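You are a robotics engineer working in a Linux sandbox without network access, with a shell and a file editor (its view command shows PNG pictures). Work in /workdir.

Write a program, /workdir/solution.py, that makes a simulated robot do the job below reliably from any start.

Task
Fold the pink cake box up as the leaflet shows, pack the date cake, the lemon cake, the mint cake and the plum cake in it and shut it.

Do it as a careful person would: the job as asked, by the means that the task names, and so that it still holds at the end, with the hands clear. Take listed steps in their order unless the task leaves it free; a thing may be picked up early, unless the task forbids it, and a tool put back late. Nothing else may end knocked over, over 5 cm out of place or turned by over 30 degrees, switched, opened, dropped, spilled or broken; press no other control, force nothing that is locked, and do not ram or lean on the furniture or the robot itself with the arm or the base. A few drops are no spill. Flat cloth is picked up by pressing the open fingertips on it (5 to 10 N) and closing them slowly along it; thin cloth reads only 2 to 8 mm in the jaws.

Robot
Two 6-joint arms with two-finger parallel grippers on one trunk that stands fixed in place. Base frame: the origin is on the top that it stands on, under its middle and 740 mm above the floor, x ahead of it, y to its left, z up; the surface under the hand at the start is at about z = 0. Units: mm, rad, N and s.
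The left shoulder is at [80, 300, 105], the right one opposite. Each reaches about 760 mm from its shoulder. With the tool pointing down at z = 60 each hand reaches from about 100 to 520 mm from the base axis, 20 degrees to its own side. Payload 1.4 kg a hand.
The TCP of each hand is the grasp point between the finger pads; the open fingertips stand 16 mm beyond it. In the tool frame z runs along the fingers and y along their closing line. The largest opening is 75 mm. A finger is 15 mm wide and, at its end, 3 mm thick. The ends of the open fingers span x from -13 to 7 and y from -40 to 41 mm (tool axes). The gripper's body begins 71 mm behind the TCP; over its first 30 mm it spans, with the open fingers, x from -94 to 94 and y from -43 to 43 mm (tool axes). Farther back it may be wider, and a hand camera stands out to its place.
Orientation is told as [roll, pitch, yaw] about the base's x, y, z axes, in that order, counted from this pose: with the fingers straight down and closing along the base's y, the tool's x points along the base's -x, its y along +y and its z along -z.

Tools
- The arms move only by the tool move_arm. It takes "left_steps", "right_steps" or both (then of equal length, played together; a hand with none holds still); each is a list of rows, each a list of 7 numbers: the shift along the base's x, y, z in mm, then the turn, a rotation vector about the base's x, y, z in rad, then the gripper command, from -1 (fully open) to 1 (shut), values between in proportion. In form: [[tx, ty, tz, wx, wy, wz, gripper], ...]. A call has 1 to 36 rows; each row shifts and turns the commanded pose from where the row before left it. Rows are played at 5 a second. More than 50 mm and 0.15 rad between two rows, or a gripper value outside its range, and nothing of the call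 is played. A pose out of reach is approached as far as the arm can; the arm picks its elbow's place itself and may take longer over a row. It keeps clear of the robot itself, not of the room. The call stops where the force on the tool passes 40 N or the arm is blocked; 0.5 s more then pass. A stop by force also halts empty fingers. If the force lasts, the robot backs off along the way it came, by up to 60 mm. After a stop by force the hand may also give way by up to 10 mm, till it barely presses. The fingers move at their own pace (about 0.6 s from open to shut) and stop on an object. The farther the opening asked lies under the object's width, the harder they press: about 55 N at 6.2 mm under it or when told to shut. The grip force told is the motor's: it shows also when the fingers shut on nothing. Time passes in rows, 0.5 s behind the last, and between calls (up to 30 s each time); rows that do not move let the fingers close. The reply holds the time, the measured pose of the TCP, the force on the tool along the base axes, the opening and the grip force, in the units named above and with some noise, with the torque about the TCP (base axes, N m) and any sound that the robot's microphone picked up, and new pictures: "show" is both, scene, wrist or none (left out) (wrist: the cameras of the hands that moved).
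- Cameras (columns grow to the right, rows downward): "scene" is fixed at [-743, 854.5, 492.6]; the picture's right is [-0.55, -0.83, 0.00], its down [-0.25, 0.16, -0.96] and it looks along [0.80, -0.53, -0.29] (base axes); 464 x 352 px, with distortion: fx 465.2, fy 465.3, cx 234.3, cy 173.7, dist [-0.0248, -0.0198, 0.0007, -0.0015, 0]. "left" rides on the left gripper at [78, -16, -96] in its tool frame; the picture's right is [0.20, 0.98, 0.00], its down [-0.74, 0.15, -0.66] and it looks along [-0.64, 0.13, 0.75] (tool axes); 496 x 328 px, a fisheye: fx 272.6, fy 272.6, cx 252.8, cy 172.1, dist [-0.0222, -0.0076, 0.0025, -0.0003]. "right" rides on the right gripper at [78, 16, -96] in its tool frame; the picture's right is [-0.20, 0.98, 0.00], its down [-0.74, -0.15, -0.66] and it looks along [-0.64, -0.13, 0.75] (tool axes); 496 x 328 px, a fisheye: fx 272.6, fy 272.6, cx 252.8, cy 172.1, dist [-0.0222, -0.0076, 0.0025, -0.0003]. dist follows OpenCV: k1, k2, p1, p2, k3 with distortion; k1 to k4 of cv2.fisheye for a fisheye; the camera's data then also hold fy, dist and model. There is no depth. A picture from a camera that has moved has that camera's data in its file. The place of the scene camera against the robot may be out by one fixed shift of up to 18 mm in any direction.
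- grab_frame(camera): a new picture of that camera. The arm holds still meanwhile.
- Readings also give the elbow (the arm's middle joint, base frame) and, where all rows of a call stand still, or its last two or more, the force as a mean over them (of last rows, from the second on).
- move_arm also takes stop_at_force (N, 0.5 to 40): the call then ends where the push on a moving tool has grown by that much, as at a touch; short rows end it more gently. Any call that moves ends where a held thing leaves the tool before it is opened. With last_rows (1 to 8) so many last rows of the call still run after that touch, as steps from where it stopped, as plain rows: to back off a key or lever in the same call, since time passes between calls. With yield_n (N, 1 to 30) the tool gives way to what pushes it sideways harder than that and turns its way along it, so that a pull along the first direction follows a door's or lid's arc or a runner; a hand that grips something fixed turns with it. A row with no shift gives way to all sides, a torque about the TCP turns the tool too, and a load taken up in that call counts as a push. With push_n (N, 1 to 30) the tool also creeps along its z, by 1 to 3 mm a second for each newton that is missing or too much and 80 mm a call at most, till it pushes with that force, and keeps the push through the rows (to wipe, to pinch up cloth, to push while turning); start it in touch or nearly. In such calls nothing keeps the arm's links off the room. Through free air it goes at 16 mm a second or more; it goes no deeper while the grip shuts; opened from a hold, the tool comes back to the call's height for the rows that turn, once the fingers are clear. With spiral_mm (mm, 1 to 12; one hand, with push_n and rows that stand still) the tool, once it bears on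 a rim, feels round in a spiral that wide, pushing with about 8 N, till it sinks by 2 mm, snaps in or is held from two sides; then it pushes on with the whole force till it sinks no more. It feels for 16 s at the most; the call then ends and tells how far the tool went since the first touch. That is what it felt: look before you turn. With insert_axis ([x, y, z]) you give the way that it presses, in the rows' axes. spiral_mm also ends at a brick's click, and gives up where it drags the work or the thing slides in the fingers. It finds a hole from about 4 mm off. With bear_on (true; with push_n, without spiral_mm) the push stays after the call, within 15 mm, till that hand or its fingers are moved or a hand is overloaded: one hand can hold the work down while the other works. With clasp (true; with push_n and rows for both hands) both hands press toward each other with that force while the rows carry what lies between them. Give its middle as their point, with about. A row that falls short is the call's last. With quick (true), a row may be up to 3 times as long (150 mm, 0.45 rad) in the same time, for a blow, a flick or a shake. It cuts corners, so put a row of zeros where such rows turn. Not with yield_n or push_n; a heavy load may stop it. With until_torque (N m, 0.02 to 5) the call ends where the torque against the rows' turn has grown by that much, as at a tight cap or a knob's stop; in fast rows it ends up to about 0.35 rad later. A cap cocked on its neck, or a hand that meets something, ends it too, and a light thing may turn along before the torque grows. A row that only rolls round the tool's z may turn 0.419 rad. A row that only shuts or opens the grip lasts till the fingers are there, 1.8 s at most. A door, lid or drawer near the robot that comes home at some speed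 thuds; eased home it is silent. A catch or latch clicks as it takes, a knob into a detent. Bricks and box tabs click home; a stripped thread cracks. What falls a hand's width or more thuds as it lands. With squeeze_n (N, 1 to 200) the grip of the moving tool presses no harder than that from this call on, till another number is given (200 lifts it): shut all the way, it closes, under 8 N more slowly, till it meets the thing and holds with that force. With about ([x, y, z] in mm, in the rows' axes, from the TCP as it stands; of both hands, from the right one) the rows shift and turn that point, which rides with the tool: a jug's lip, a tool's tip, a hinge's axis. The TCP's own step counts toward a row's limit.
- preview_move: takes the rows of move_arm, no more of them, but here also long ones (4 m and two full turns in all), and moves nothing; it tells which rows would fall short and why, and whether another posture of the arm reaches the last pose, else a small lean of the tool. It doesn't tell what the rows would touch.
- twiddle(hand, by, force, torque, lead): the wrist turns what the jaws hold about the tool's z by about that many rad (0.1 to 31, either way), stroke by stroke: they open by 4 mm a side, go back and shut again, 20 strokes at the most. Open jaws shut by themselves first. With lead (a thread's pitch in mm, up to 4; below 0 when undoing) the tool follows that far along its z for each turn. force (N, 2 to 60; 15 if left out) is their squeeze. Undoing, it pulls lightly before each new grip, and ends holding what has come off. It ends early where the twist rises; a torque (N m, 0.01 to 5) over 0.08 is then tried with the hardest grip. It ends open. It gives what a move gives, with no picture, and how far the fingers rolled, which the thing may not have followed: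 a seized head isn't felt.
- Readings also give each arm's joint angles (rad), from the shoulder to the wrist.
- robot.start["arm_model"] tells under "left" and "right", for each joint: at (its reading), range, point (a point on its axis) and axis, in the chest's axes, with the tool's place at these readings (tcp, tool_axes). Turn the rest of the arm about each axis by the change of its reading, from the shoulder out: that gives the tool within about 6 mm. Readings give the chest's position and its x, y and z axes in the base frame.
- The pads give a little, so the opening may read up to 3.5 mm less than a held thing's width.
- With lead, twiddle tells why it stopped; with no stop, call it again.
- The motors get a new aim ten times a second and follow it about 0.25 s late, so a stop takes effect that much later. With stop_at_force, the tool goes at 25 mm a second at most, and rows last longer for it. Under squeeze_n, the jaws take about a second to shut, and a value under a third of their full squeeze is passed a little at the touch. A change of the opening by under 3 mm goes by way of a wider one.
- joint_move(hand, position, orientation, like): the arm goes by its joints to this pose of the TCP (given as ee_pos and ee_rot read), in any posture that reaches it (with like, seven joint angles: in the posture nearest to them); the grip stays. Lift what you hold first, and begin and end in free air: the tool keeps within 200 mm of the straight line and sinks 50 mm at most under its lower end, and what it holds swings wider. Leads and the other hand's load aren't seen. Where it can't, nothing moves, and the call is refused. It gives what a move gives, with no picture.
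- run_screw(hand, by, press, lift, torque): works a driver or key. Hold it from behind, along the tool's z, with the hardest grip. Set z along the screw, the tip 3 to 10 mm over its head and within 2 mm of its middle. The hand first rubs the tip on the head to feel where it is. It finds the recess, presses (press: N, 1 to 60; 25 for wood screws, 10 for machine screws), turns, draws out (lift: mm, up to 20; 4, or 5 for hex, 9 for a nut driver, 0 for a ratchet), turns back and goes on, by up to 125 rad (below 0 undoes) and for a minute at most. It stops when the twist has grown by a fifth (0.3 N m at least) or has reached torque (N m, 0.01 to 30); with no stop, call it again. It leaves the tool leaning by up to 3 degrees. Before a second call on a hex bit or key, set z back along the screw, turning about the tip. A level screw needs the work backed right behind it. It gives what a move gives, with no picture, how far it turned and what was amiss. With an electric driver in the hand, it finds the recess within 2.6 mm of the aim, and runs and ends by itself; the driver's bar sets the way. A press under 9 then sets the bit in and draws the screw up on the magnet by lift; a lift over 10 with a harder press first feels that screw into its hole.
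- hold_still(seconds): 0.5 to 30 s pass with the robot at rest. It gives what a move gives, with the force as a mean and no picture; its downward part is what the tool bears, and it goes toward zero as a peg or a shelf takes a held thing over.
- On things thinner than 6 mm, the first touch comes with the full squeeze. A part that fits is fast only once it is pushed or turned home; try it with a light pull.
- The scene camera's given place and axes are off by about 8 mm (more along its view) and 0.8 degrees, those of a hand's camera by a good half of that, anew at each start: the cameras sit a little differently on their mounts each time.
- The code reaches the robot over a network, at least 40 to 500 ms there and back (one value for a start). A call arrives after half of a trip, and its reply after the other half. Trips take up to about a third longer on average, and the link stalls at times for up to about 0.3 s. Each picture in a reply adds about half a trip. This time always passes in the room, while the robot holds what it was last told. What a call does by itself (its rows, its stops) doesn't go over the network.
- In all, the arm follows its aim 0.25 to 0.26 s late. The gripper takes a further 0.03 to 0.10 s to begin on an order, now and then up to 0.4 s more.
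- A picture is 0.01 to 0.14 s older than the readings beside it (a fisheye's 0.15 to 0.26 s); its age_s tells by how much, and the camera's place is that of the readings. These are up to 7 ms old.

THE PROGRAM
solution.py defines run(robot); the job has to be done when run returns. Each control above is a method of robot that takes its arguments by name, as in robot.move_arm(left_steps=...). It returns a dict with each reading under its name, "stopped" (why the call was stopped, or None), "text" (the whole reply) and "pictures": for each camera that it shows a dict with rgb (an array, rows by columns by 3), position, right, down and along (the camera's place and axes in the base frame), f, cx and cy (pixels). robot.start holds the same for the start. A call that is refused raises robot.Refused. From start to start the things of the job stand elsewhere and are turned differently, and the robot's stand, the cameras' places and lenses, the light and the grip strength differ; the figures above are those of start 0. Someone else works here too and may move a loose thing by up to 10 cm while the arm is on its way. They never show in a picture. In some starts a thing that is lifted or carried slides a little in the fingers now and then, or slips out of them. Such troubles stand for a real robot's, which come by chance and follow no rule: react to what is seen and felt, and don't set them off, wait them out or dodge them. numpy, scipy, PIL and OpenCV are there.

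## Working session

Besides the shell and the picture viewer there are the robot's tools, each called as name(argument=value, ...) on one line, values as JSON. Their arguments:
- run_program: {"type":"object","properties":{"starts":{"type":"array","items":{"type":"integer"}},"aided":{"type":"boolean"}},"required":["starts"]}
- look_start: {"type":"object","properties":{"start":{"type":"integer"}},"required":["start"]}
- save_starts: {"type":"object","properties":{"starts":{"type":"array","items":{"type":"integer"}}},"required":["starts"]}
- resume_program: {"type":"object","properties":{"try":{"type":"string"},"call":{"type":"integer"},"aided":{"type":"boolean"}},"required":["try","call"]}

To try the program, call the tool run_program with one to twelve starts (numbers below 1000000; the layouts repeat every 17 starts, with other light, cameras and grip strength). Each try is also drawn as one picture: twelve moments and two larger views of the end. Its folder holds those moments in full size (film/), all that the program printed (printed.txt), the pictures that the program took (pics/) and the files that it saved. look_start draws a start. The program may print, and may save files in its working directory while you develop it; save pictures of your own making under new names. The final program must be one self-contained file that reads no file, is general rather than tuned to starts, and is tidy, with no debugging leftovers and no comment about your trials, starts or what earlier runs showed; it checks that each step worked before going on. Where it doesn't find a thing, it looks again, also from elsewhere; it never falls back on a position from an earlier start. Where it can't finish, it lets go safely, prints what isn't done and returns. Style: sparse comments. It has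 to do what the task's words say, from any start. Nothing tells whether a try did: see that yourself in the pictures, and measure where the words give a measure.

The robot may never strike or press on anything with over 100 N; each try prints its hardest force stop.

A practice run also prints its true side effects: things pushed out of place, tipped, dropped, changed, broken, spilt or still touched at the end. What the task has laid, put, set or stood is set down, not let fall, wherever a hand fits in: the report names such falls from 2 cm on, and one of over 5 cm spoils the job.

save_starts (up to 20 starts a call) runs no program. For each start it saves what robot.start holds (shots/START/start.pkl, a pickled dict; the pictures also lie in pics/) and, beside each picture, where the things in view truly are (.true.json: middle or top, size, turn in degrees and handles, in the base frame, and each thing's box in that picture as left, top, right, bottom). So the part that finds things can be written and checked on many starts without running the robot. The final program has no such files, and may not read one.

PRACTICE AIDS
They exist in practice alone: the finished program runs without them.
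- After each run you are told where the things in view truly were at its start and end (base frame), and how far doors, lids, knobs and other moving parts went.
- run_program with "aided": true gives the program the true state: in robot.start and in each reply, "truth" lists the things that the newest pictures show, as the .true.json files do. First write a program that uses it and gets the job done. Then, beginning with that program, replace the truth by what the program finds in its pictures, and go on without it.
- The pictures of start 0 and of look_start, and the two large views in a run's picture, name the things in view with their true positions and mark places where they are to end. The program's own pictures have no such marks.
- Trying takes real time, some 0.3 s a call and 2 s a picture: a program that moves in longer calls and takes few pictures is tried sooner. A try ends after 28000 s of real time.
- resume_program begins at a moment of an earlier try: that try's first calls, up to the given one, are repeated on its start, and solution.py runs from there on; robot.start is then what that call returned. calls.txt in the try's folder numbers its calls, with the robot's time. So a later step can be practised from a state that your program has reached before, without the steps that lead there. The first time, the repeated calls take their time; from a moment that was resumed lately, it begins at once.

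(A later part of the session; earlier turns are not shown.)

```bash
cd /workdir && cat src/see.py src/find.py
```

```text
NAMES = list(PANELS)
CARRIES = np.eye(len(NAMES), dtype=bool)
for _k, _name in enumerate(NAMES[1:], 1):
    CARRIES[:, _k] |= CARRIES[:, NAMES.index(PANELS[_name][0])]
BORDERS = np.array([np.resize(ConvexHull(outline).equations, (8, 3)) for *_, outline in PANELS.values()])
HINGE_POINTS = np.array([(*point, CARD / 2, 1) for _, point, _, _ in PANELS.values()])
HINGE_AXES = np.array([(out[1], -out[0], 0, 0) for _, _, out, _ in PANELS.values()], float)


def outline_samples(step=7):
    """Points along the panels' outlines: panel, place, outward direction and the panel that joins there (-1 at a cut edge)."""
    rows = []
    for k, (*_, outline) in enumerate(PANELS.values()):
        hull = ConvexHull(outline)
        for (a, b), normal in zip(hull.points[hull.simplices], hull.equations[:, :2]):
            n = int(norm(b - a) / step) + 1
            for p in a + (np.arange(n)[:, None] + 0.5) / n * (b - a):
                gaps = (BORDERS @ vec(*p + 0.5 * normal, 1)).max(-1)
                tab = 4 * (p[0] > 185 and 29 < abs(p[1]) < 61)
                rows.append((k, (p[0] + tab, p[1], 0), (*normal, 0), gaps.argmin() if gaps.min() < 0 else -1))
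    return [np.array(column) for column in zip(*rows)]


OWNER, SPOT, OUTWARD, JOINED = outline_samples()


def crossings(frames, eye, points, margin):
    """For each panel, how far (mm) behind each point the line of sight passes through it; nan if it does not."""
    R, origin = frames[:, :3, :3], frames[:, None, :3, 3]
    c, d = (eye - origin) @ R, (points - eye) @ R
    t = (CARD / 2 - c[..., 2]) / (d[..., 2] + 1e-9)
    slant = np.minimum(np.abs((d[..., :2] / (d[..., 2:] + 1e-9)) @ BORDERS[..., :2].transpose(0, 2, 1)), 12)
    gap = (c + t[..., None] * d)[..., :2] @ BORDERS[..., :2].transpose(0, 2, 1) + BORDERS[:, None, :, 2] - margin * slant
    return np.where((gap.max(-1) < margin) & (t > 0), (t - 1) * norm(points - eye), np.nan)


class Edges:
    """The outline points that a camera at pose C can see."""

    def __init__(self, sight, C, B, angles):
        self.frames = B @ np.array(list(panel_frames(angles).values())[1:])
        R, origin, eye, cut = self.frames[OWNER, :3, :3], self.frames[OWNER, :3, 3], C[:3, 3], JOINED < 0
        up, out = R[:, :, 2], dot(R, OUTWARD[:, None])
        inner = (dot(eye - origin, up) > CARD / 2)[:, None]
        p = dot(R, SPOT[:, None]) + origin + inner * CARD * (up - ~cut[:, None] * out / 2)
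        across = (1 - 2 * inner) * CARD * up
        uv, ahead, beyond, under = sight.view.project(np.array([p, p + np.cross(up, out), p + out, p + across]), C)
        normal, bare = (ahead - uv)[:, ::-1] * (1, -1), cut & (dot(eye - p, out) > 0) & (p[:, 2] > 7)
        normal *= (np.sign(dot(normal, np.where(bare[:, None], under, beyond) - uv)) / (norm(normal) + 1e-9))[:, None]
        broad, strip = dot(normal, beyond - uv) > 0.12, bare & (dot(normal, under - uv) > 1.8)
        fold = dot(up, self.frames[JOINED, :3, 2]) < 0.8
        keep = np.flatnonzero(sight.shows(uv, norm(p - eye)) & (broad | strip) & (cut | fold))
        other = np.arange(len(NAMES))[:, None] != OWNER
        keep = keep[~((crossings(self.frames, eye, (p - 2.5 * out * ~strip[:, None])[keep], 1.2) < -0.5) & other[:, keep]).any(0)]
        past = p + np.where(strip[:, None], 1.7 * across, 3.5 * out)
        backed = ((crossings(self.frames, eye, past[keep], 0.8) > -9) & other[:, keep]).any(0)
        near, far = backed | broad[keep], keep[backed & strip[keep]]
        self.sure = np.r_[(~backed | strip[keep])[near], strip[far]]
        near = keep[near]
        self.owner, self.weight = OWNER[np.r_[near, far]], np.minimum(norm(ahead - uv), 1)[np.r_[near, far]]
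        self.p, self.uv, self.normal = np.r_[p[near], (p + across)[far]], np.r_[uv[near], under[far]], np.r_[normal[near], -normal[far]]


# A finger's outline in the tool's frame, y counted from its pad: the edges that the camera sees, then its root and rail
FINGER = np.array([(5.8, 0, 16), (6.6, 2.6, 16), (6.6, 7.4, -11.3), (6.8, 22.2, -47), (-59.7, 2.9, -45), (-4, -0.7, 16), (7, 24, -59), (-70, 24, -60), (-70, 2, -60)])
RAIL = np.array([(-27, y, -63) for y in range(-90, 91, 30)] + [(-27, y, -110) for y in range(90, -91, -30)], float)


def finger_outlines(opening):
    return [(FINGER + Y * opening / 2) * (1, f, 1) for f in (1, -1)]


def camera_seat(views, mount):
    """Where a hand's camera truly sits, told by its open fingers."""
    grey = cv2.GaussianBlur(np.mean([view.rgb.mean(-1) for view in views], 0).astype(np.float32), (0, 0), 0.8)
    lines = [(F[k], F[k + 1], f, n) for F, f in zip(finger_outlines(WIDE), (1, -1)) for k, n in ((0, 3), (1, 9), (2, 8), (4, 8))]
    p = np.vstack([np.linspace(a, b, n + 2)[1:-1] for a, b, _, n in lines])
    along = np.vstack([np.tile(f * unit(b - a), (n, 1)) for a, b, f, n in lines])
    normal = (views[0].project(p + along, mount) - views[0].project(p, mount))[:, ::-1] * (1, -1)

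    def contrast(x, width):
        uv = views[0].project(p + x[:, None, :3] + np.cross(x[:, None, 3:], p), mount)
        outer, inner = (sample(grey, uv + s * (1.5 + 5 * width) * normal / norm(normal)[:, None]) for s in (1, -1))
        return np.tanh((outer - inner) / grey.mean() * 1.5).mean(-1) - 15 * dot(x[:, 3:], x[:, 3:])

    x = climb(contrast, np.zeros(6), (5, 4, 7, 0.006, 0.006, 0.006), 10, 2000, 30)[0]
    return inv(pose(x[:3], rot(x[3:]))) @ mount


class Sight:
    """A hand camera's picture made ready for finding things: its pinkness, and how far it sees past the robot."""

    def __init__(self, view, side, q, seat, opening, balls):
        self.view, self.side, self.q, self.seat = view, side, q, seat
        self.rgb = cv2.GaussianBlur(view.rgb.astype(np.float32), (0, 0), 1.0)
        self.pink = np.log(self.rgb + 6) @ np.float32([1, -1.6, 0.6])
        rays = view.rays(np.stack(np.meshgrid(np.arange(2, view.w + 2, 4), np.arange(2, view.h + 2, 4)), -1))
        ahead = rays @ balls[:, :3].T
        hit = (ahead > 0) & (dot(balls[:, :3], balls[:, :3]) - ahead ** 2 < (balls[:, 3] + 3) ** 2)
        self.range = np.where(hit, ahead - balls[:, 3], 1e4).min(-1).astype(np.float32)
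        for points in *finger_outlines(opening), RAIL:
            hull = cv2.convexHull(np.round(view.project(points, seat) / 4 - 0.5).astype(np.int32))
            cv2.polylines(cv2.fillConvexPoly(self.range, hull, 0), [hull], True, 0, 2)

    def shows(self, uv, distance):
        u, v = np.moveaxis(np.clip(uv, 0, (self.view.w - 1, self.view.h - 1)).astype(int) // 4, -1, 0)
        return self.view.inside(uv, 4) & (self.range[v, u] > distance)

    def offsets(self, edges, reach):
        """How far along its normal each outline point finds its edge, and how plain (0 to 1) that is."""
        steps = np.arange(-reach - 3, reach + 4.0)
        line = edges.uv[:, None] + steps[:, None] * edges.normal[:, None]
        aside = edges.normal[:, None, ::-1] * (1.5, -1.5)
        level = sum(sample(self.pink, line + s * aside) for s in (-1, 0, 1)) / 3
        drop = (level[:, :-4] + level[:, 1:-3] - level[:, 3:-1] - level[:, 4:]) / 2
        drop = np.where(edges.sure[:, None], drop, np.abs(drop))
        peak = (drop[:, 1:-1] >= np.maximum(drop[:, :-2], drop[:, 2:])) & self.shows(line[:, 3:-3], 1)
        plain = peak * np.clip((drop[:, 1:-1] - 0.04) / 0.08, 0, 1)
        i, k = np.arange(len(line)), ((plain + peak * drop[:, 1:-1]) / (1 + (steps[3:-3] / reach) ** 2)).argmax(1)
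        a, b, c = drop[i, k], drop[i, k + 1], drop[i, k + 2]
        return steps[k + 3] + np.clip(0.5 * (c - a) / np.maximum(2 * b - a - c, 1e-4), -1, 1), plain[i, k]


CREASES = slice(3, 2 + len(NAMES))
JOINTS = {side: slice(CREASES.stop + 12 * i, CREASES.stop + 12 * (i + 1)) for i, side in enumerate(SIGN)}
FOUND = 0.62
JOINT_OFFSET, JOINT_PLAY = vec(0.7, 1.4, 1.4, 2.2, 1.8, 1.8), vec(0.2, 0.12, 0.15, 0.25, 0.25, 0.3)


class Belief:
    """A Kalman filter over the box's place, its creases' angles and each arm's lasting and passing joint offsets (mm, degrees)."""

    def __init__(self):
        self.x = np.zeros(JOINTS['right'].stop)
        self.P = np.diag(np.r_[40, 40, 10, np.full(len(NAMES) - 1, 0.3), np.tile(np.r_[JOINT_OFFSET, JOINT_PLAY], 2)] ** 2)
        self.postures, self.fixed, self.suspects = dict.fromkeys(SIGN, np.zeros(6)), set(NAMES), []

    @staticmethod
    def box(x):
        return flat(x[0], x[1], x[2] * DEG), dict(zip(NAMES, np.r_[0, x[CREASES]]))

    def offsets(self, side, x=None):
        return (self.x if x is None else x)[JOINTS[side]].reshape(2, 6).sum(0) * DEG

    def doubt(self, name):
        return np.sqrt(np.diag(self.P)[2 + NAMES.index(name)])

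    def expect(self, name, angle, doubt):
        (self.fixed.add if doubt < 1 else self.fixed.discard)(name)
        k = 2 + NAMES.index(name)
        self.P[k] = self.P[:, k] = 0
        self.x[k], self.P[k, k] = angle, doubt ** 2

    def stir(self, shift, B=None, creases=0.0):
        self.P[:3, :3] += np.diag(vec(shift, shift, shift / 3) ** 2)
        self.P[CREASES, CREASES] += np.diag([(creases * (name not in self.fixed)) ** 2 for name in NAMES[1:]])
        if B is not None:
            self.x[:3] = B[0, 3], B[1, 3], heading(B) / DEG

    def suspect(self, B=None, **angles):
        """Notes another state that the next pictures are to be tried against."""
        B, angles = self.box(self.x)[0] if B is None else B, dict(self.box(self.x)[1], **angles)
        self.suspects.append([B[0, 3], B[1, 3], self.x[2] + wrap(heading(B) - self.x[2] * DEG) / DEG, *(angles[name] for name in NAMES[1:])])

    def moved(self, side, q):
        play = np.arange(len(self.x))[JOINTS[side]][6:]
        fade = np.ones(len(self.x))
        fade[play] = 0.7 * np.exp(-norm(q - self.postures[side]))
        self.x, self.P, self.postures[side] = self.x * fade, self.P * fade * fade[:, None], q
        self.P[play, play] += (1 - fade[play] ** 2) * JOINT_PLAY ** 2

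    def slopes(self, sight, x):
        """The edges in view, and how they move across the picture with each part of the state."""
        T, points, axes = forward(sight.side, sight.q + self.offsets(sight.side, x))
        edges = Edges(sight, T @ sight.seat, *self.box(x))
        slope = dot(sight.view.project(edges.p + 0.1 * np.eye(3)[:, None], T @ sight.seat) - edges.uv, edges.normal).T / 0.1
        points = np.vstack([dot(edges.frames, HINGE_POINTS[:, None])[:, :3], points])
        axes = np.vstack([Z, dot(edges.frames, HINGE_AXES[:, None])[1:, :3], -axes])
        swing = (np.cross(edges.p, slope) @ axes.T + slope @ np.cross(points, axes).T) * DEG
        J = np.zeros((len(slope), len(x)))
        J[:, :CREASES.stop] = np.hstack([slope[:, :2], swing[:, :-6] * CARRIES.T[edges.owner]])
        J[:, JOINTS[sight.side]] = np.tile(swing[:, -6:], 2)
        return edges, J

    def haze(self, sight, names, P=None):
        """The doubt about the hand's place over the box and about the named creases; under 1 is good enough."""
        P = self.P if P is None else P
        tip, J = apply(forward(sight.side, sight.q)[0], TIP), np.zeros((3, len(self.x)))
        J[:, :3] = -np.column_stack([X, Y, np.cross(Z, tip - self.x[:3]) * DEG])
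        J[:, JOINTS[sight.side]] = np.tile(jacobian(sight.side, sight.q, tip)[:, :3].T * DEG, 2)
        return np.sqrt(max([np.trace(J @ P @ J.T) / 16] + [np.diag(P)[2 + NAMES.index(name)] / 16 for name in names]))

    def promise(self, sight, names):
        edges, J = self.slopes(sight, self.x)
        return self.haze(sight, names, np.linalg.inv(np.linalg.inv(self.P) + J.T @ (J * 0.2 * (edges.weight * edges.sure)[:, None])))

    def refine(self, sight, x, firmness, reaches):
        """Gauss-Newton from x: the state, its information, its score and the share of the sure outline that was found."""
        for reach in reaches:
            edges, J = self.slopes(sight, x)
            if len(J) < 4 or x[CREASES].max() > 140:
                return x, firmness, -99.0, 0.0
            miss, plain = sight.offsets(edges, reach)
            step = np.zeros(len(x))
            for scale in reach, reach / 2, reach / 3:
                w = plain * edges.weight * np.where(edges.sure, 0.5, 0.12) / (1 + ((miss - J @ step) / max(scale, 1.5)) ** 2) ** 2
                H = J.T @ (J * w[:, None]) + firmness
                step = np.linalg.solve(H, J.T @ (w * miss) - firmness @ (x - self.x))
            x = x + step
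        found = plain * np.exp(-0.5 * (miss / 1.5) ** 2)
        score = np.where(edges.sure, 1.7 * found - 0.7, 0.6 * found - 0.15) @ edges.weight - (x - self.x) @ firmness @ (x - self.x) / 3
        return x, H, score, (found * edges.sure) @ edges.weight / (edges.sure @ edges.weight + 4)

    def update(self, sight):
        """Fits the box to a picture from many starts; returns the share of its outline that was found."""
        self.moved(sight.side, sight.q)
        firmness, doubt, rng = np.linalg.inv(self.P), np.sqrt(np.diag(self.P)), np.random.default_rng(0)
        fits = [self.refine(sight, np.r_[x, self.x[len(x):]], firmness, (20, 10, 5, 3)) for x in [self.x, *self.suspects]]
        for _ in range(1 + (doubt[CREASES].max() > 5)):
            starts = np.tile(max(fits, key=lambda fit: fit[2])[0], (int(min(4 + doubt[0] ** 2 / 12, 150)), 1))
            starts[:, :3] = self.x[:3] + rng.normal(size=(len(starts), 3)) * (doubt[:3] + (3, 3, 1))
            fits += [self.refine(sight, x, firmness, (30, 20, 10, 5, 3)) for x in starts]
            for k in np.flatnonzero(doubt[CREASES] > 5) + CREASES.start:
                best = max(fits, key=lambda fit: fit[2])[0]
                for angle in np.arange(max(self.x[k] - 3 * doubt[k], min(self.x[k] - 10, 0)), min(self.x[k] + 3 * doubt[k], 130), 9):
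                    fits.append(self.refine(sight, np.r_[best[:k], angle, best[k + 1:]], firmness, (10, 5, 3)))
        scores = np.array([fit[2] for fit in fits])
        x, H, _, share = self.refine(sight, fits[scores.argmax()][0], firmness, (3, 3))
        if share >= FOUND:
            rivals = np.average([(fit[0] - x) ** 2 for fit in fits], 0, np.exp((scores - scores.max()) / 1.2))
            self.x, self.P = x, np.linalg.inv(H) + np.diag(rivals * (np.arange(len(x)) < CREASES.stop))
        return share


# log(red / green), log(green / blue)
NEUTRAL, FLAVOURS = vec(0.25, 0.35), {'date': vec(0.57, 0.7), 'lemon': vec(0.27, 1.3), 'mint': vec(-0.45, 0.56), 'plum': vec(0.57, -0.4)}


def likeness(sight, name):
    """For each pixel, how much (0 to 1) it looks like the named thing."""
    light = np.log(sight.rgb + 6)
    if name == 'board':
        level = (np.percentile(light[..., 0], 80) - 0.3 - light[..., 0]) / 0.6
    elif name in FLAVOURS:
        a, b = FLAVOURS[name] - NEUTRAL
        u, v = np.moveaxis(light[..., :2] - light[..., 1:] - NEUTRAL, -1, 0)
        level = 1.6 * (a * u + b * v - 1.2 * np.abs(a * v - b * u)) / (a * a + b * b) - 0.3
    else:
        level = sight.pink / 0.3
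    return np.clip(level, 0, 1).astype(np.float32)


def ring(n):
    return flat(0, 0, np.arange(n) * 2 * np.pi / n)[:, :3, 0]


def square(half, alongs):
    return np.array([(half * n + along * np.cross(Z, n), n) for n in ring(4) for along in alongs])


def leaflet_marks():
    face = frame(np.cross(X, (0, LEAFLET[1] + RIDGE, LEAFLET[2])), Z)
    marks = [((x, y, 0) + n * (30, 20, 0), n) for x in range(-160, 161, 80) for y in (66, 197) for n in ring(6) if (x, y) != (160, 66)]
    return np.vstack([marks, square(37, (-20, 20)) + [(160, 66, 0), (0, 0, 0)]]) @ face.T - [LEAFLET * Y, 0 * Y]


def cake_marks(radius=4):
    """The label's rim, then the rounded edges, which count only where they are seen side-on."""
    marks, core = [(21 * n + CAKE * Z, -n) for n in ring(16)], CAKE - radius
    for n, a in product(ring(4), (0, 30, 60)):
        side, c, s = np.cross(Z, n), np.cos(a * DEG), np.sin(a * DEG)
        edges = [(core[0] * n + along * side + z * Z, normal) for along in (-15, 0, 15) for z, normal in ((core[2], c * Z + s * n), (radius, c * n - s * Z))]
        marks += [(p + radius * normal, normal) for p, normal in edges + [(core[0] * (n + side) + z * Z, c * n + s * side) for z in (7, 15)]]
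    return np.array(marks), np.arange(len(marks)) >= 16


def box_marks(angles):
    F = np.array(list(panel_frames(angles).values())[1:])
    R = F[OWNER, :3, :3]
    plain = (JOINED < 0) | (dot(R[:, :, 2], F[JOINED, :3, 2]) < 0.8)
    return np.stack([dot(R, SPOT[:, None]) + F[OWNER, :3, 3], dot(R, OUTWARD[:, None])], 1)[plain][::4]


def pattern(name, angles):
    """Points on a thing's outlines with their outward directions, which of them lie on rounded edges, and how far (mm) to either side to compare."""
    if name in FLAVOURS:
        return *cake_marks(), (1.8, 7)
    if name == 'board':
        return square(85, range(-60, 61, 30)) + [5 * Z, 0 * Z], False, (4, 14)
    return (leaflet_marks(), False, (9, 20)) if name == 'leaflet' else (box_marks(angles), False, (5, 40))


def standing(x):
    """Poses from rows of x, y, z, heading."""
    T = flat(x[..., 0], x[..., 1], x[..., 3])
    T[..., 2, 3] = x[..., 2]
    return T


def seeds(middle, reach, step, turns):
    span = np.arange(-reach, reach + 1, step)
    return np.array([(x, y, 0, turn * DEG) for x in span for y in span if np.hypot(x, y) <= reach for turn in turns]) + (*middle, 0)


def locate(name, sights, belief, places, spread):
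    """Searches pictures for a thing round the given places; returns its pose and how much of its outline (0 to 1) each one shows."""
    marks, rounded, reaches = pattern(name, belief.box(belief.x)[1])
    shots = [(sight, forward(sight.side, sight.q + belief.offsets(sight.side))[0] @ sight.seat, likeness(sight, name)) for sight in sights]

    def shares(x, width):
        T = standing(x)
        p, normals = apply(T, marks[:, 0]), marks[:, 1] @ np.swapaxes(T[:, :3, :3], 1, 2)
        for sight, C, image in shots:
            rays, share = p - C[:3, 3], np.zeros(len(x))
            near = sight.view.inside(sight.view.project(p.mean(1), C), -60)
            if near.any():
                distance = norm(rays[near])
                weight = np.clip(1 - rounded * np.abs(dot(rays[near], normals[near])) / distance * 2, 0, 1)
                inner, outer = (sight.view.project(p[near] + s * np.interp(width, (0, 1), reaches) * normals[near], C) for s in (-1, 1))
                seen = sight.shows(inner, distance) & sight.shows(outer, distance)
                share[near] = dot(seen * weight, sample(image, inner) - sample(image, outer) - 0.1) / weight.sum(-1)
            yield share

    scores = np.concatenate([sum(shares(part, 1)) for part in np.array_split(places, len(places) // 3000 + 1)])
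    x = climb(lambda x, width: sum(shares(x, width)), places[np.argsort(-scores)[:40]], spread, 7, 600, 30)[0]
    return standing(x), np.ravel(list(shares(x[None], 0.2)))
```

```bash
cd /workdir && cat src/dev.py src/t1.py tools/lib.py tools/b.sh tools/p.sh tools/v.py tools/tr.py tools/ed.py tools/kept.py; ls runs | tail -12; ls runs/110_start0 | head -30
```

```text
import pickle, glob, os, traceback
np.set_printoptions(precision=1, suppress=True, linewidth=170)
PARTS = {'right side': 'side+', 'left side': 'side-', 'right front ear': 'fear+', 'left front ear': 'fear-', 'right back ear': 'bear+', 'left back ear': 'bear-', 'front wall': 'front', 'wall top': 'top', 'inner wall': 'inner', 'back wall': 'back', 'lid': 'lid', 'right lid wing': 'wing+', 'left lid wing': 'wing-', 'lid flap': 'tuck'}

def xyh(B): return '(%.0f,%.0f,%.0f)' % (B[0, 3], B[1, 3], heading(B) / DEG)

class Spy:
    """wraps the robot: logs calls, keeps the truth"""
    def __init__(s, robot):
        s.robot = robot; s.start = robot.start
        if s.start.get('time', 1) > 0: s.start = dict(s.start if 'left_ee_pos' in s.start else robot.hold_still(seconds=0.5), pictures=pickle.load(open('/workdir/shots/1/start.pkl', 'rb'))['pictures'], truth=[])
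        s.extra = int('left_ee_pos' not in robot.start); s.Refused = robot.Refused
        s.quiet = False; s.n = 0; s.log = []; s.known = {}; s.things = {}; s.B = None; s.marks = {}
        s.see(s.start)
    def __getattr__(s, name):
        def call(**kw):
            r = getattr(s.robot, name)(**kw); s.n += 1
            s.log.append(dict(r, n=s.n, call=name, kw=kw))
            extra = [l for l in r['text'].split('\n') if not l.startswith(('right_', 'left_', 'chest', 'time', 'left joints', 'right joints', 'stops so far')) and 'picture' not in l.lower() and not l.startswith(('truth', 'truly'))]
            if extra and name != 'grab_frame': print('   #%d' % s.n, *[e.replace('; the commanded pose is now the measured one', '')[:200] for e in extra][:3])
            if r.get('pictures'): s.see(r)
            return r
        return call
    def see(s, r):
        o = []; s.fresh = set()
        for t in r.get('truth', []):
            s.things[t['name']] = t
            if t['name'] == 'pink cake box':
                B = flat(*t['centre'][:2], (t['yaw'] - 90) * DEG)
                if s.B is None or xyh(B) != xyh(s.B) or t.get('tilt'): o.insert(0, f"box {xyh(B)}" + (f" tilt {t['tilt']}" if t.get('tilt') else ''))
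                s.B = B
            elif 'now' in t:
                k = PARTS.get(t['name'][14:], t['name'])
                if abs(t['now'] - s.known.get(k, 0)) > 0.9: o.append(f"{k}:{t['now']:.0f}")
                s.known[k] = t['now']; s.fresh.add(k)
        if o and not s.quiet: print('   #%d truth' % s.n, ', '.join(o))

class Dev(Job):
    def __init__(s, robot):
        s.spy = Spy(robot)
        Job.__init__(s, s.spy)
        s.L, s.R = s.arms['left'], s.arms['right']
        globals()['D'] = s
    known = property(lambda s: s.spy.known)
    def peek(s, *cams):
        for c in cams: s.spy.grab_frame(camera=getattr(c, 'side', c))
    def snap(s, arm):
        s.spy.quiet = True; sight = Job.snap(s, arm); s.spy.quiet = False
        sight.entry = s.spy.log[-1]
        sight.entry['keep'] = dict(tag='', side=arm.side, q=sight.q, seat=arm.seat, mount=arm.mount, range=sight.range, view=sight.view.__dict__, offsets=s.belief.offsets(arm.side), things=dict(s.spy.things), known=dict(s.known), B=s.spy.B)
        return sight
    names = ()
    def see(s, arm, *names):
        s.names = names
        try: return Job.see(s, arm, *names)
        finally: s.names = ()
    def report(s, sight, share):
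        b = s.belief; a = s.angles; names = s.names; T = s.spy.B
        if T is None: return print('   #%d see %s %.2f h%.1f' % (s.spy.n, sight.side[0], share, b.haze(sight, names)), xyh(s.B), *['%s %.0f~%.0f' % (k, a[k], b.doubt(k)) for k in names])
        D = inv(T) @ s.B
        print('   #%d see %s %.2f h%.1f' % (s.spy.n, sight.side[0], share, b.haze(sight, names)), xyh(T), 'd(%.0f,%.0f,%.1f)' % (*D[:2, 3], heading(D) / DEG),
              *['%s %.0f(%+.0f~%.0f)' % (k, s.known.get(k, 0), a[k] - s.known.get(k, 0), b.doubt(k)) + '?' * (k not in s.spy.fresh) for k in NAMES[1:] if k in names or k in s.spy.fresh and abs(a[k] - s.known[k]) > 7])
    def arrange(s, task):
        t = time.process_time(); plan = Job.arrange(s, task); s.note('  plan ' + traceback.extract_stack()[-3].name + ' %.0fs' % (time.process_time() - t), plan); return plan
    def achieve(s, step, name):
        def logged(s, name):
            s.mark(s.spy.n)
            try: done = step(s, name)
            except Trouble as e: print('  TROUBLE #%d' % s.spy.n, str(e)[:90], [f.name for f in traceback.extract_tb(e.__traceback__)][1:]); raise
            print('DONE' if done else ' again', step.__name__, name, '#%d' % s.spy.n, 't%.0f cpu%.0f' % (s.L.reply['time'], time.process_time()), {k: round(v) for k, v in (s.known or s.angles).items() if abs(v) > 1.5 and not (k in TRAY and abs(v - 90) < 4)} if done else ''); return done
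        Job.achieve(s, logged, name)
    def recover(s, name):
        try: Job.recover(s, name)
        except Trouble as e: print('  TROUBLE in recover #%d' % s.spy.n, str(e)[:90]); raise
    def note_cake(s, name, C):
        t = s.spy.things.get(name + ' cake'); Job.note_cake(s, name, C)
        print('   #%d cake' % s.spy.n, name, xyh(C), 'z%.0f' % C[2, 3], 'in' + xyh(s.packed[name]) if name in s.packed else '', *(['true', vec(*t['centre']) - 11 * Z, t['yaw'], t.get('tilt') or ''] if t else []))
    def carry(s, name, side, place, pick, drop):
        print('  carry', name, side, xyh(inv(s.B) @ place), 'tilt %.0f' % (np.arccos(-pick[2, 2]) / DEG)); Job.carry(s, name, side, place, pick, drop)
    def pull(s, plan): s.note('  pull', plan); Job.pull(s, plan)
    def note(s, tag, plan):
        print(tag, xyh(plan.B), plan.side, *['z%s x%s' % (v[:3, 2], v[:3, 0]) if isinstance(v, np.ndarray) and v.ndim == 2 else '%.0f' % v if isinstance(v, float) else v for v in (plan.way.style if isinstance(plan.way.style, tuple) else [plan.way.style])], round(plan.score), '' if plan.hold is None else 'hold %s' % apply(inv(plan.B) @ plan.hold, TIP)[:2].round())
    def mark(s, tag):
        own = {k: v for k, v in s.__dict__.items() if k not in ('robot', 'spy', 'arms', 'L', 'R', 'holding', 'belief', 'steps')}
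        s.spy.marks[tag] = pickle.dumps(dict(n=s.spy.n, known=dict(s.known), things=dict(s.spy.things), B=s.spy.B, holding=s.holding and s.holding.side, belief=s.belief.__dict__, own=dict(own, room={k: v for k, v in s.room.__dict__.items() if k != 'belief'}), left=len(s.steps),
                                arms={h: {k: v for k, v in a.__dict__.items() if k not in ('robot', 'other', 'belief', 'view', 'rest')} for h, a in s.arms.items()}))
    def resume(s, run, tag):
        m = pickle.loads(pickle.load(open(f'/workdir/runs/{run}/marks.pkl', 'rb'))[tag])
        s.spy.n, s.spy.known, s.spy.things, s.spy.B = m['n'] + s.spy.extra, m['known'], m['things'], m['B']
        s.belief.__dict__.update(m['belief']); s.steps = s.steps[-m['left']:]
        for h, a in s.arms.items(): a.__dict__.update(m['arms'][h])
        s.__dict__.update(m['own']); s.room = Room.__new__(Room); s.room.__dict__.update(m['own']['room'], belief=s.belief); s.holding = m['holding'] and s.arms[m['holding']]
    def rep(s, arm, H, tag=''):
        w = arm.at; p = apply(inv(H), arm.tip(w['finger']))
        print('   #%d' % s.spy.n, tag, 'tip', p, 'err', p - apply(inv(H), w['p']), 'F', (H[:3, :3].T @ arm.force).round(), 'o', arm.opening, 'g', arm.reply[arm.side + '_grip_force'])
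    def stepwise(s, arm, way, H, cuts=None, cams=None):
        cuts = range(1, len(way.points)) if cuts is None else cuts
        for i, j in zip([0, *cuts], [*cuts, None]):
            s.insist(arm, way[i:j].placed(H))
            s.rep(arm, H); s.peek(*(cams or [arm]))

_update, _stir = Belief.update, Belief.stir
def _logged_update(b, sight):
    prior = pickle.dumps(b.__dict__); share = _update(b, sight)
    if b is D.belief and hasattr(sight, 'entry'):
        sight.entry['keep'].update(prior=prior, post=pickle.dumps(b.__dict__), share=share, names=D.names); D.report(sight, share)
    return share
def _logged_stir(b, shift, B=None, creases=0.0):
    if B is not None and shift: print('  slide', xyh(b.box(b.x)[0]), '->', xyh(B))
    _stir(b, shift, B, creases)
Belief.update, Belief.stir = _logged_update, _logged_stir

def run(robot):
    d = Dev(robot)
    try: main(d)
    except Exception: print('END', traceback.format_exc()[-700:])
    finally:
        pickle.dump(d.spy.log, open('log.pkl', 'wb')); pickle.dump(d.spy.marks, open('marks.pkl', 'wb')); print(' ' * 3000)

def main(d):
    d.survey()
    print('survey', xyh(d.room.leaflet), xyh(d.room.board), [(t['centre'][:2], t['yaw']) for k, t in d.spy.things.items() if k in ('cake box leaflet', 'cake board')])
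    d.work()
    print('END all done')
import sys,pickle,glob,json,os
sys.path.insert(0,'/workdir/tools')
from mont import mont
import starts
for _f in open('/workdir/src/LIB').read().split(): exec(compile(open(f'/workdir/src/{_f}.py').read(),_f+'.py','exec'))
np.set_printoptions(precision=2,suppress=True,linewidth=170)
def rundir(n=None):
    if isinstance(n,tuple): return '/workdir/runs/%03d_start%d'%n
    return sorted(glob.glob('/workdir/runs/*' if n is None else f'/workdir/runs/{int(n):03d}_*'),key=lambda s:int(os.path.basename(s).split('_')[0]))[-1]
def log(n=None): return pickle.load(open(rundir(n)+'/log.pkl','rb'))
def bgr(a): return np.ascontiguousarray(a[...,::-1])
LEAF={6:(560,-160,175),13:(220,-560,120),15:(675,-134,174)}
def layout(s):
    T=starts.truth(s); t=T['pink cake box']; B=flat(*t['centre'][:2],(t['yaw']-90)*DEG)
    t=T.get('cake box leaflet'); l=(*t['centre'][:2],t['yaw']) if t else LEAF[s]
    c=np.array([T[n+' cake']['centre'] for n in('date','lemon','mint','plum')]); m=c.mean(0); v=c[0]-m
    b=Belief(); b.stir(0,B)
    d=starts.load(s); hands=np.vstack([vec(*d[h+'_ee_pos'])+40*CORNERS for h in SIGN])
    things={n:pose(9*Z)@flat(*T[n+' cake']['centre'][:2],T[n+' cake']['yaw']*DEG) for n in FLAVOURS}
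    return Room(dict(things,leaflet=flat(l[0],l[1],l[2]*DEG),board=flat(m[0],m[1],np.arctan2(v[1],v[0])+np.pi/4)),b,hands),B
ALL=[0,1,2,20,4,5,6,7,8,9,10,11,12,13,14,15,16]
def xyh(B): return '(%d,%d,%d)'%(B[0,3],B[1,3],heading(B)/DEG)

def why(room, side, B, way):
    """the limiting terms of ease for one way"""
    keys=way.keys(); T=B@keys.poses(); op=keys.openings(); F=np.array([w['force'] for w in keys.points])@B[:3,:3].T
    q,reach=inverse(side,T); tips=T[:,:3,3]+T[:,:3,:3]@TIP; J=jacobian(side,q,tips)[...,:3]; bend=dot(J,F[:,None])/STIFFNESS
    P=spheres(side,q,op); lim=np.minimum(q-Q_LO,Q_HI-q)
    return dict(reach=round(200*reach.min()),joint=int(lim.min(0).argmin()),jl=round(200*lim.min()),leaf=round((from_leaflet(P,room.leaflet)-8-RADII).min()),room=np.min(room.gaps(P,True),-1).round(),defl=round(3*(98-norm((J*bend[...,None]).sum(-2))).min()))
FOLDED=dict({n:0 for n in PANELS},**{n:90 for n in('side+','side-','fear+','fear-','bear+','bear-','front','top','inner')})
FLAPPED=dict(FOLDED,**{'wing+':75,'wing-':75,'tuck':88})
#!/bin/bash
cd /workdir; cat $(for f in $(cat src/LIB) dev "$@"; do echo src/$f.py; done) > solution.py; python3 -m py_compile solution.py
#!/bin/bash
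# printed output of all starts of the last run (or run $R), filtered by grep pattern $1
cd /workdir; n=${R:-$(ls -d runs/* | sort -V | tail -1 | sed 's/runs.//;s/_.*//')}; date +%H:%M
for d in runs/${n}_start${S:-*}; do echo "## $d"; grep -v '^ *$' $d/printed.txt | grep -E "${1:-.}" | cut -c1-${W:-150} | tail -${N:-60}; done
"""v.py run start n1 n2 ... : pictures with the posterior overlay (n+'p': prior, n+'r': raw)"""
import sys
exec(open('/workdir/tools/kept.py').read())
def entries(run,start): return {r['n']:r for r in log((run,start)) if r.get('pictures')}
def sight_at(r):
    k=r['keep']; v=View.__new__(View); v.__dict__.update(k['view'])
    s=Sight(v,k['side'],k['q'],k['seat'],75,np.array([[0,0,-500.,1]])); s.range=k['range']; return s
def belief_at(r,which='post'):
    b=Belief(); b.__dict__.update(pickle.loads(r['keep'][which])); return b
if __name__=='__main__' and len(sys.argv)>3:
    E=entries(int(sys.argv[1]),int(sys.argv[2])); ims=[]
    for a in sys.argv[3:]:
        r=E[int(a.strip('pr'))]
        if 'keep' in r and 'post' in r['keep'] and a[-1]!='r': ims.append(overlay(sight_at(r),belief_at(r,'prior' if a[-1]=='p' else 'post'),a))
        else:
            im=bgr(list(r['pictures'].values())[0]['rgb']).astype(float); im=cv2.resize(np.clip(im*150/np.percentile(im.max(-1),70),0,255).astype(np.uint8),(496,328)); cv2.putText(im,a,(3,320),0,.42,(0,255,255),1); ims.append(im)
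    ims=[cv2.resize(i,(496,328)) for i in ims]
    sheet(ims,min(len(ims),3 if len(ims)!=4 else 2),k=float(os.environ.get('K',1)))
"""tr.py run start a b : readings between calls a and b, fingertips in the believed box frame"""
import sys
exec(open('/workdir/tools/kept.py').read())
np.set_printoptions(precision=0,suppress=True)
L=log((int(sys.argv[1]),int(sys.argv[2]))); a,b=int(sys.argv[3]),int(sys.argv[4]); bel=Belief(); names=sys.argv[5:]
I=lambda v:'('+','.join('%.0f'%x for x in v)+')'
for r in L:
    if 'keep' in r and 'post' in r['keep']: bel.__dict__.update(pickle.loads(r['keep']['post']))
    if not a<=r['n']<=b: continue
    B,ang=bel.box(bel.x)
    if r['call']=='grab_frame':
        k={PARTS[t['name'][14:]]:t['now'] for t in r.get('truth',[]) if 'now' in t}
        print(r['n'],'pic',r['kw']['camera'][0],xyh(B),*['%s %.0f/%.0f'%(n,k.get(n,np.nan),ang[n]) for n in names]); continue
    o=[]
    for h in SIGN:
        if h+'_steps' in r['kw'] or r['call']=='hold_still' or 'B' in os.environ:
            q=inverse(h,read_pose(r,h))[0]; T=forward(h,q+sag(h,q)+bel.offsets(h))[0]
            o+=[h[0],len(r['kw'].get(h+'_steps',[])),I(apply(inv(B)@T,TIP)),'F',I(-B[:3,:3].T@r[h+'_ft_force']),'o%.0f'%r[h+'_opening']]
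    print(r['n'],r['call'][:4],*o,(r['stopped'] or '')[:60],'click'*('click' in r['text']))
def sub(f,*pairs):
    p='/workdir/src/'+f+'.py'; s=open(p).read()
    for a,b in zip(pairs[::2],pairs[1::2]):
        assert s.count(a)==1,(f,s.count(a),a[:80])
        s=s.replace(a,b)
    open(p,'w').write(s)
def cut(f,a,b,new):
    """replace from a up to (not including) b; b None: to the end"""
    p='/workdir/src/'+f+'.py'; s=open(p).read()
    assert s.count(a)==1,(f,s.count(a),a)
    i=s.index(a); j=len(s) if b is None else s.index(b,i+1)
    open(p,'w').write(s[:i]+new+s[j:])
def add(f,new): open('/workdir/src/'+f+'.py','a').write(new)
exec(open('/workdir/tools/lib.py').read()); exec(open('/workdir/tools/data.py').read())
def kept(n):
    """kept views of a run; .C = calibrated camera pose, .C0 = as read"""
    K=[r['keep']|{'n':r['n']} for r in log(n) if 'keep' in r]; out=[]
    for k in K:
        last=[x for x in K if x['side']==k['side']][-1]
        v=View.__new__(View); v.__dict__.update(k['view'])
        s=Sight(v,k['side'],k['q'],last['seat'],75,np.array([[0,0,-500.,1]])); s.range=np.minimum(s.range,k['range'])
        s.C=forward(s.side,s.q+last['offsets'])[0]@last['seat']; s.C0=forward(s.side,s.q)[0]@last['seat']; s.tag=k['tag']; s.things=k['things']; s.n=k['n']; s.mount=k['mount']; out.append(s)
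    return out
def place(t): return flat(*t['centre'][:2],t['yaw']*DEG)
def draw(im,s,C,pts,col=(0,255,0),k=1):
    for a,b in zip(pts,np.roll(pts,1,0)):
        uv=s.view.project(np.linspace(a,b,12),C)
        uv=uv[uv[:,0]>-5000]
        if len(uv): cv2.polylines(im,[np.round(((uv+.5)*k-.5)*8).astype(np.int32)],False,col,1,cv2.LINE_AA,3)
def bright(s,k=1):
    im=bgr(s.view.rgb).astype(float); im=np.clip(im*150/np.percentile(im.max(-1),70),0,255).astype(np.uint8)
    return im if k==1 else cv2.resize(im,None,fx=k,fy=k,interpolation=cv2.INTER_CUBIC)
109_start21
110_start0
110_start1
110_start5
110_start7
111_start16
111_start5
112_start15
113_start0
114_start15
115_start15
116_start15
calls.txt
film
film.png
log.pkl
marks.pkl
pics
printed.txt
solution.py
```

```bash
cd /workdir && R=110 S=7 N=600 W=130 tools/p.sh | grep -v ' see ' | cut -c1-130
```

```text
07:04
## runs/110_start7
   #0 truth box (223,171,-4)
survey (659,-149,-178) (623,125,60) [([639.0, -145.0], -179.0), ([621.0, 117.0], -120.0)]
  slide (230,169,-4) -> (255,161,-4)
  plan pry 2s (260,158,-4) left z[ 0.   0.1 -1. ] x[-1.  0.  0.] 14 25 hold [  0. -24.]
  plan sweep 0s (262,159,-4) left z[ 0.  -0.3 -1. ] x[-1.  0.  0.] 22 hold [  0. -23.]
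 again fold_flap side+ #62 t163 cpu31 
DONE fold_flap side+ #62 t163 cpu31 {'side+': 78}
  slide (262,161,-4) -> (250,74,13)
  plan pry 26s (251,73,13) right z[ 0.  0. -1.] x[ 1. -0. -0.] 14 22 hold [  0. -37.]
  plan sweep 1s (250,70,13) right z[-0.3 -0.5 -0.8] x[ 0.9 -0.2 -0.3] 22 hold [0. 3.]
 again fold_flap side- #98 t271 cpu58 
DONE fold_flap side- #98 t271 cpu58 {'side+': 78, 'side-': 78}
  plan fold_ear 0s (250,71,13) left 1 -0 150 25 hold [-113.  -20.]
 again fold_ear fear+ #108 t309 cpu60 
DONE fold_ear fear+ #108 t309 cpu60 {'side+': 78, 'side-': 78}
  plan fold_ear 0s (253,68,14) left 1 12 150 9 hold [-157.  -56.]
 again fold_ear fear- #117 t342 cpu62 
  plan fold_ear 0s (242,77,19) left 1 79 150 15 hold [-113.  -20.]
 again fold_ear fear- #127 t375 cpu63 
DONE fold_ear fear- #127 t375 cpu63 {'side+': 78, 'fear-': 86, 'side-': 78}
  plan fold_ear 0s (241,80,20) left 0 8 160 24 hold [164. -58.]
 again fold_ear bear+ #138 t419 cpu66 
DONE fold_ear bear+ #138 t419 cpu66 {'side+': 78, 'fear-': 86, 'bear+': 96, 'side-': 78}
  plan fold_ear 1s (242,82,20) right 1 12 160 24 hold [163.  19.]
 again fold_ear bear- #148 t458 cpu68 
DONE fold_ear bear- #148 t458 cpu68 {'side+': 78, 'fear-': 86, 'bear+': 96, 'side-': 78, 'bear-': 96}
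  plan pry 1s (241,81,20) left z[ 0.   0.1 -1. ] x[-1.  0.  0.] 10 19 hold [ 1. -0.]
  plan roll_front 1s (242,82,20) left 0 -15 15 hold [-165.  -16.]
 again fold_front front #173 t559 cpu75 
  plan roll_front 1s (242,82,20) left 0 -15 24 hold [-165.  -16.]
   #181 stopped in row 7 (left hand): the force on the tool passed its limit at 43 N (the readings are from after the stop)
  TROUBLE #181 the left arm was stopped in row 7 (left hand): the force on the tool passed its limit at 4 ['fold_front', 'roll_fro
  plan roll_front 1s (244,82,20) left 0 -15 23 hold [-165.  -16.]
   #193 stopped in row 14 (left hand): the held thing left the tool
   #195 stopped in row 3 (left hand): the held thing left the tool
   #200 heard: click, click
 again fold_front front #203 t698 cpu83 
DONE fold_front front #203 t698 cpu83 {'inner': 98, 'top': 81, 'side+': 82, 'bear+': 96, 'bear-': 95}
  slide (243,81,20) -> (291,67,20)
  slide (285,70,20) -> (307,66,21)
  plan pry 17s (304,70,20) left z[-0.4  0.1 -0.9] x[-0.9 -0.1  0.4] 12 11 hold [-230.  -28.]
  slide (305,69,21) -> (350,39,21)
  plan sweep 2s (344,42,20) left z[-0.3 -0.2 -0.9] x[-0.9  0.1  0.3] 14 hold [-230.  -27.]
 again fold_flap wing+ #243 t819 cpu104 
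DONE fold_flap wing+ #243 t819 cpu104 {'inner': 98, 'top': 81, 'bear+': 96, 'bear-': 95, 'wing+': 95}
  plan pry 0s (348,41,21) right z[ 0.   0.1 -1. ] x[ 1. -0. -0.] 14 20 hold [-230.    7.]
   #247 left hand out of reach, approached as far as the arm can: row 12 (row 12: the arm would meet the robot's body; short by 20
  plan sweep 1s (348,36,20) right z[ 0.3 -0.5 -0.8] x[0.9 0.2 0.3] 19 hold [-205.   28.]
 again fold_flap wing- #272 t887 cpu108 
DONE fold_flap wing- #272 t887 cpu108 {'inner': 98, 'top': 81, 'bear+': 96, 'bear-': 95, 'wing-': 90, 'wing+': 94}
  slide (348,39,20) -> (389,53,25)
  plan pry 4s (384,56,25) right z[ 0.3  0.1 -1. ] x[-1.   0.  -0.3] 14 11 hold [-192.    0.]
  plan sweep 0s (386,56,25) left z[ 0.  -0.3 -1. ] x[-0.  -1.   0.3] 9 hold [-192.    0.]
   #294 left hand out of reach, approached as far as the arm can: row 11 (row 11: the arm would meet the other arm; short by 21.0 
   #295 left hand out of reach, approached as far as the arm can: row 1 (row 1: the arm would meet the other arm; short by 8.0 mm 
   #296 left hand out of reach, approached as far as the arm can: row 1 (row 1: the arm would meet the other arm; short by 9.0 mm 
   #297 left hand out of reach, approached as far as the arm can: row 1 (row 1: the arm would meet the other arm; short by 13.0 mm
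  TROUBLE #297 the left arm finds no free route ['fold_flap', 'sweep', 'begin', 'approach', 'travel']
  plan sweep 0s (389,54,25) left z[ 0.  -0.3 -1. ] x[-0.  -1.   0.3] 11 hold [-192.    0.]
 again fold_flap tuck #319 t1004 cpu124 
DONE fold_flap tuck #319 t1004 cpu124 {'inner': 98, 'top': 81, 'bear+': 96, 'bear-': 95, 'wing-': 90, 'wing+': 94, 'tuck': 74}
  plan fold_back 0s (387,53,25) left z[ 0.  -0.3 -0.9] x[ 0.   0.9 -0.3] 62 25 
 again fold_back back #327 t1040 cpu128 
  slide (392,52,24) -> (416,38,18)
  slide (409,41,18) -> (405,45,20)
  plan fold_back 50s (405,45,19) right 0 (40, 15) 0 6 hold [34. 26.]
 again fold_back back #340 t1146 cpu182 
DONE fold_back back #340 t1146 cpu182 {'inner': 99, 'top': 80, 'bear+': 95, 'back': 22, 'bear-': 95, 'lid': 11, 'wing-': 90, 'wing
   #343 cake lemon (564,107,61) z13  true [560. 101.   9.] -120.0 
   #343 cake mint (643,63,66) z6  true [637.  55.   9.] -116.0 
   #343 cake plum (689,141,54) z2  true [683. 133.   9.] -128.0 
  plan logged 0s (415,41,19) left 22 9 
  carry lemon left (31,33,-0) tilt 30
   #345 cake date (614,184,-24) z4  true [605. 178.   9.] -116.0 
   #345 cake lemon (566,105,61) z6  true [560. 101.   9.] -120.0 
   #345 cake mint (641,62,65) z8  true [637.  55.   9.] -116.0 
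   #345 cake plum (692,139,52) z3  true [683. 133.   9.] -128.0 
   #347 stopped in row 6 (left hand): the held thing left the tool
   #350 cake lemon (577,104,60) z9  true [571.  97.   9.] -119.0 
   #350 cake mint (644,62,64) z7  true [637.  55.   9.] -116.0 
   #350 cake plum (690,141,50) z4  true [683. 133.   9.] -128.0 
 again pack 1 #350 t1176 cpu185 
  carry lemon left (31,33,-0) tilt 30
   #352 cake date (614,185,-21) z2  true [605. 178.   9.] -116.0 
   #352 cake lemon (578,102,60) z6  true [571.  97.   9.] -119.0 
   #352 cake mint (642,62,64) z7  true [637.  55.   9.] -116.0 
   #352 cake plum (690,140,52) z3  true [683. 133.   9.] -128.0 
   #358 cake lemon (433,85,20) z3 in(31,33,-0) true [423.  79.  62.] -160.0 1
   #360 cake lemon (431,92,22) z10 in(32,40,2) true [424.  89.   3.] -160.0 
   #360 cake mint (647,60,64) z5  true [637.  55.   9.] -116.0 
   #360 cake plum (691,139,54) z6  true [683. 133.   9.] -128.0 
 again pack 1 #360 t1205 cpu190 
DONE pack 1 #360 t1205 cpu190 {'inner': 99, 'top': 80, 'bear+': 95, 'back': 43, 'bear-': 95, 'lid': 11, 'wing-': 90, 'wing+': 94, 
  carry date left (-35,33,-0) tilt 36
   #362 cake date (613,181,-24) z4  true [605. 178.   9.] -116.0 
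   #362 cake mint (644,58,63) z7  true [637.  55.   9.] -116.0 
   #362 cake plum (688,137,54) z7  true [683. 133.   9.] -128.0 
   #368 cake date (371,62,20) z3 in(-35,33,0) true [363.  65.  68.] -162.0 1
   #370 cake lemon (433,92,21) z1 in(33,40,2) true [424.  89.   3.] -160.0 
   #372 cake lemon (434,93,20) z-4 in(34,41,0) true [424.  89.   3.] -160.0 
   #372 cake mint (642,58,67) z10  true [637.  55.   9.] -116.0 
   #374 cake lemon (431,93,20) z2 in(32,42,0) true [424.  89.   3.] -160.0 
   #374 cake mint (652,61,66) z5  true [637.  55.   9.] -116.0 
   #376 cake plum (690,137,52) z8  true [683. 133.   9.] -128.0 
   #378 cake lemon (430,91,21) z-0 in(30,41,1) true [424.  89.   3.] -160.0 
   #378 cake mint (649,59,65) z5  true [637.  55.   9.] -116.0 
   #380 cake lemon (433,91,19) z-0 in(33,39,-1) true [424.  89.   3.] -160.0 
   #380 cake mint (649,60,65) z7  true [637.  55.   9.] -116.0 
  TROUBLE #384 the date cake is not to be seen ['pack', 'carry', 'carry', 'find_cake']
DONE pack 2 #389 t1274 cpu202 {'inner': 99, 'top': 80, 'bear+': 85, 'back': 43, 'bear-': 95, 'lid': 11, 'wing-': 90, 'wing+': 94, 
  carry mint left (150,135,-30) tilt 46
   #391 cake mint (646,61,65) z6  true [637.  55.   9.] -116.0 
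   #391 cake plum (693,141,54) z4  true [683. 133.   9.] -128.0 
   #397 cake mint (507,225,-9) z0  true [502. 219.  64.] -101.0 1
   #399 cake mint (493,225,-11) z5  true [488. 224.   0.] -101.0 
   #399 cake plum (690,137,52) z8  true [683. 133.   9.] -128.0 
 again pack 3 #399 t1300 cpu204 
  carry mint left (31,-33,-0) tilt 22
   #401 cake mint (493,228,-11) z1  true [488. 224.   0.] -101.0 
   #403 stopped in row 6 (left hand): the held thing left the tool
   #406 cake mint (493,228,-9) z-2  true [488. 227.   0.] -102.0 
   #406 cake plum (688,139,55) z10  true [683. 133.   9.] -128.0 
 again pack 3 #406 t1321 cpu205 
  carry mint left (31,-33,-0) tilt 22
   #408 cake mint (495,231,-12) z-2  true [488. 227.   0.] -102.0 
   #414 cake mint (456,26,21) z3 in(31,-33,-0) true [445.  20.  73.] -69.0 
   #416 cake lemon (429,92,22) z7 in(30,38,1) true [424.  89.   3.] -160.0 
   #416 cake mint (449,25,20) z6 in(24,-31,-1) true [442.  22.   3.] -71.0 
   #416 cake plum (690,140,51) z4  true [683. 133.   9.] -128.0 
 again pack 3 #416 t1349 cpu209 
DONE pack 3 #416 t1349 cpu209 {'inner': 99, 'top': 80, 'bear+': 85, 'back': 43, 'bear-': 95, 'lid': 11, 'wing-': 90, 'wing+': 94, 
  carry plum left (150,132,-31) tilt 50
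   #418 cake plum (690,137,50) z3  true [683. 133.   9.] -128.0 
   #424 cake plum (509,221,-10) z0  true [498. 218.  60.] -99.0 1
   #426 cake plum (505,216,-8) z-0  true [499. 215.   0.] -99.0 
 again pack 4 #426 t1374 cpu211 
  carry plum left (-35,-33,0) tilt 22
   #428 cake mint (456,17,26) z-3 in(30,-41,6) true [442.  22.   3.] -71.0 
   #428 cake plum (508,219,-8) z-3  true [499. 215.   0.] -99.0 
   #434 cake plum (393,2,20) z3 in(-35,-33,0) true [383.   1.  71.] -161.0 1
   #436 cake lemon (433,95,21) z-5 in(35,41,1) true [424.  89.   3.] -160.0 
   #436 cake mint (453,26,25) z-5 in(30,-31,5) true [442.  22.   3.] -71.0 
   #436 cake plum (386,5,19) z9 in(-40,-28,-1) true [380.   1.   3.] -161.0 
 again pack 4 #436 t1402 cpu214 
DONE pack 4 #436 t1402 cpu214 {'inner': 99, 'top': 80, 'bear+': 85, 'back': 43, 'bear-': 92, 'lid': 11, 'wing-': 90, 'wing+': 94, 
  plan logged 0s (414,45,20) right 0 (40, 15) 90 16 hold [72. 11.]
 again shut lid #461 t1493 cpu221 
DONE shut lid #461 t1493 cpu221 {'inner': 99, 'top': 80, 'bear+': 85, 'back': 90, 'bear-': 92, 'lid': 95, 'wing-': 90, 'wing+': 94
END all done
```

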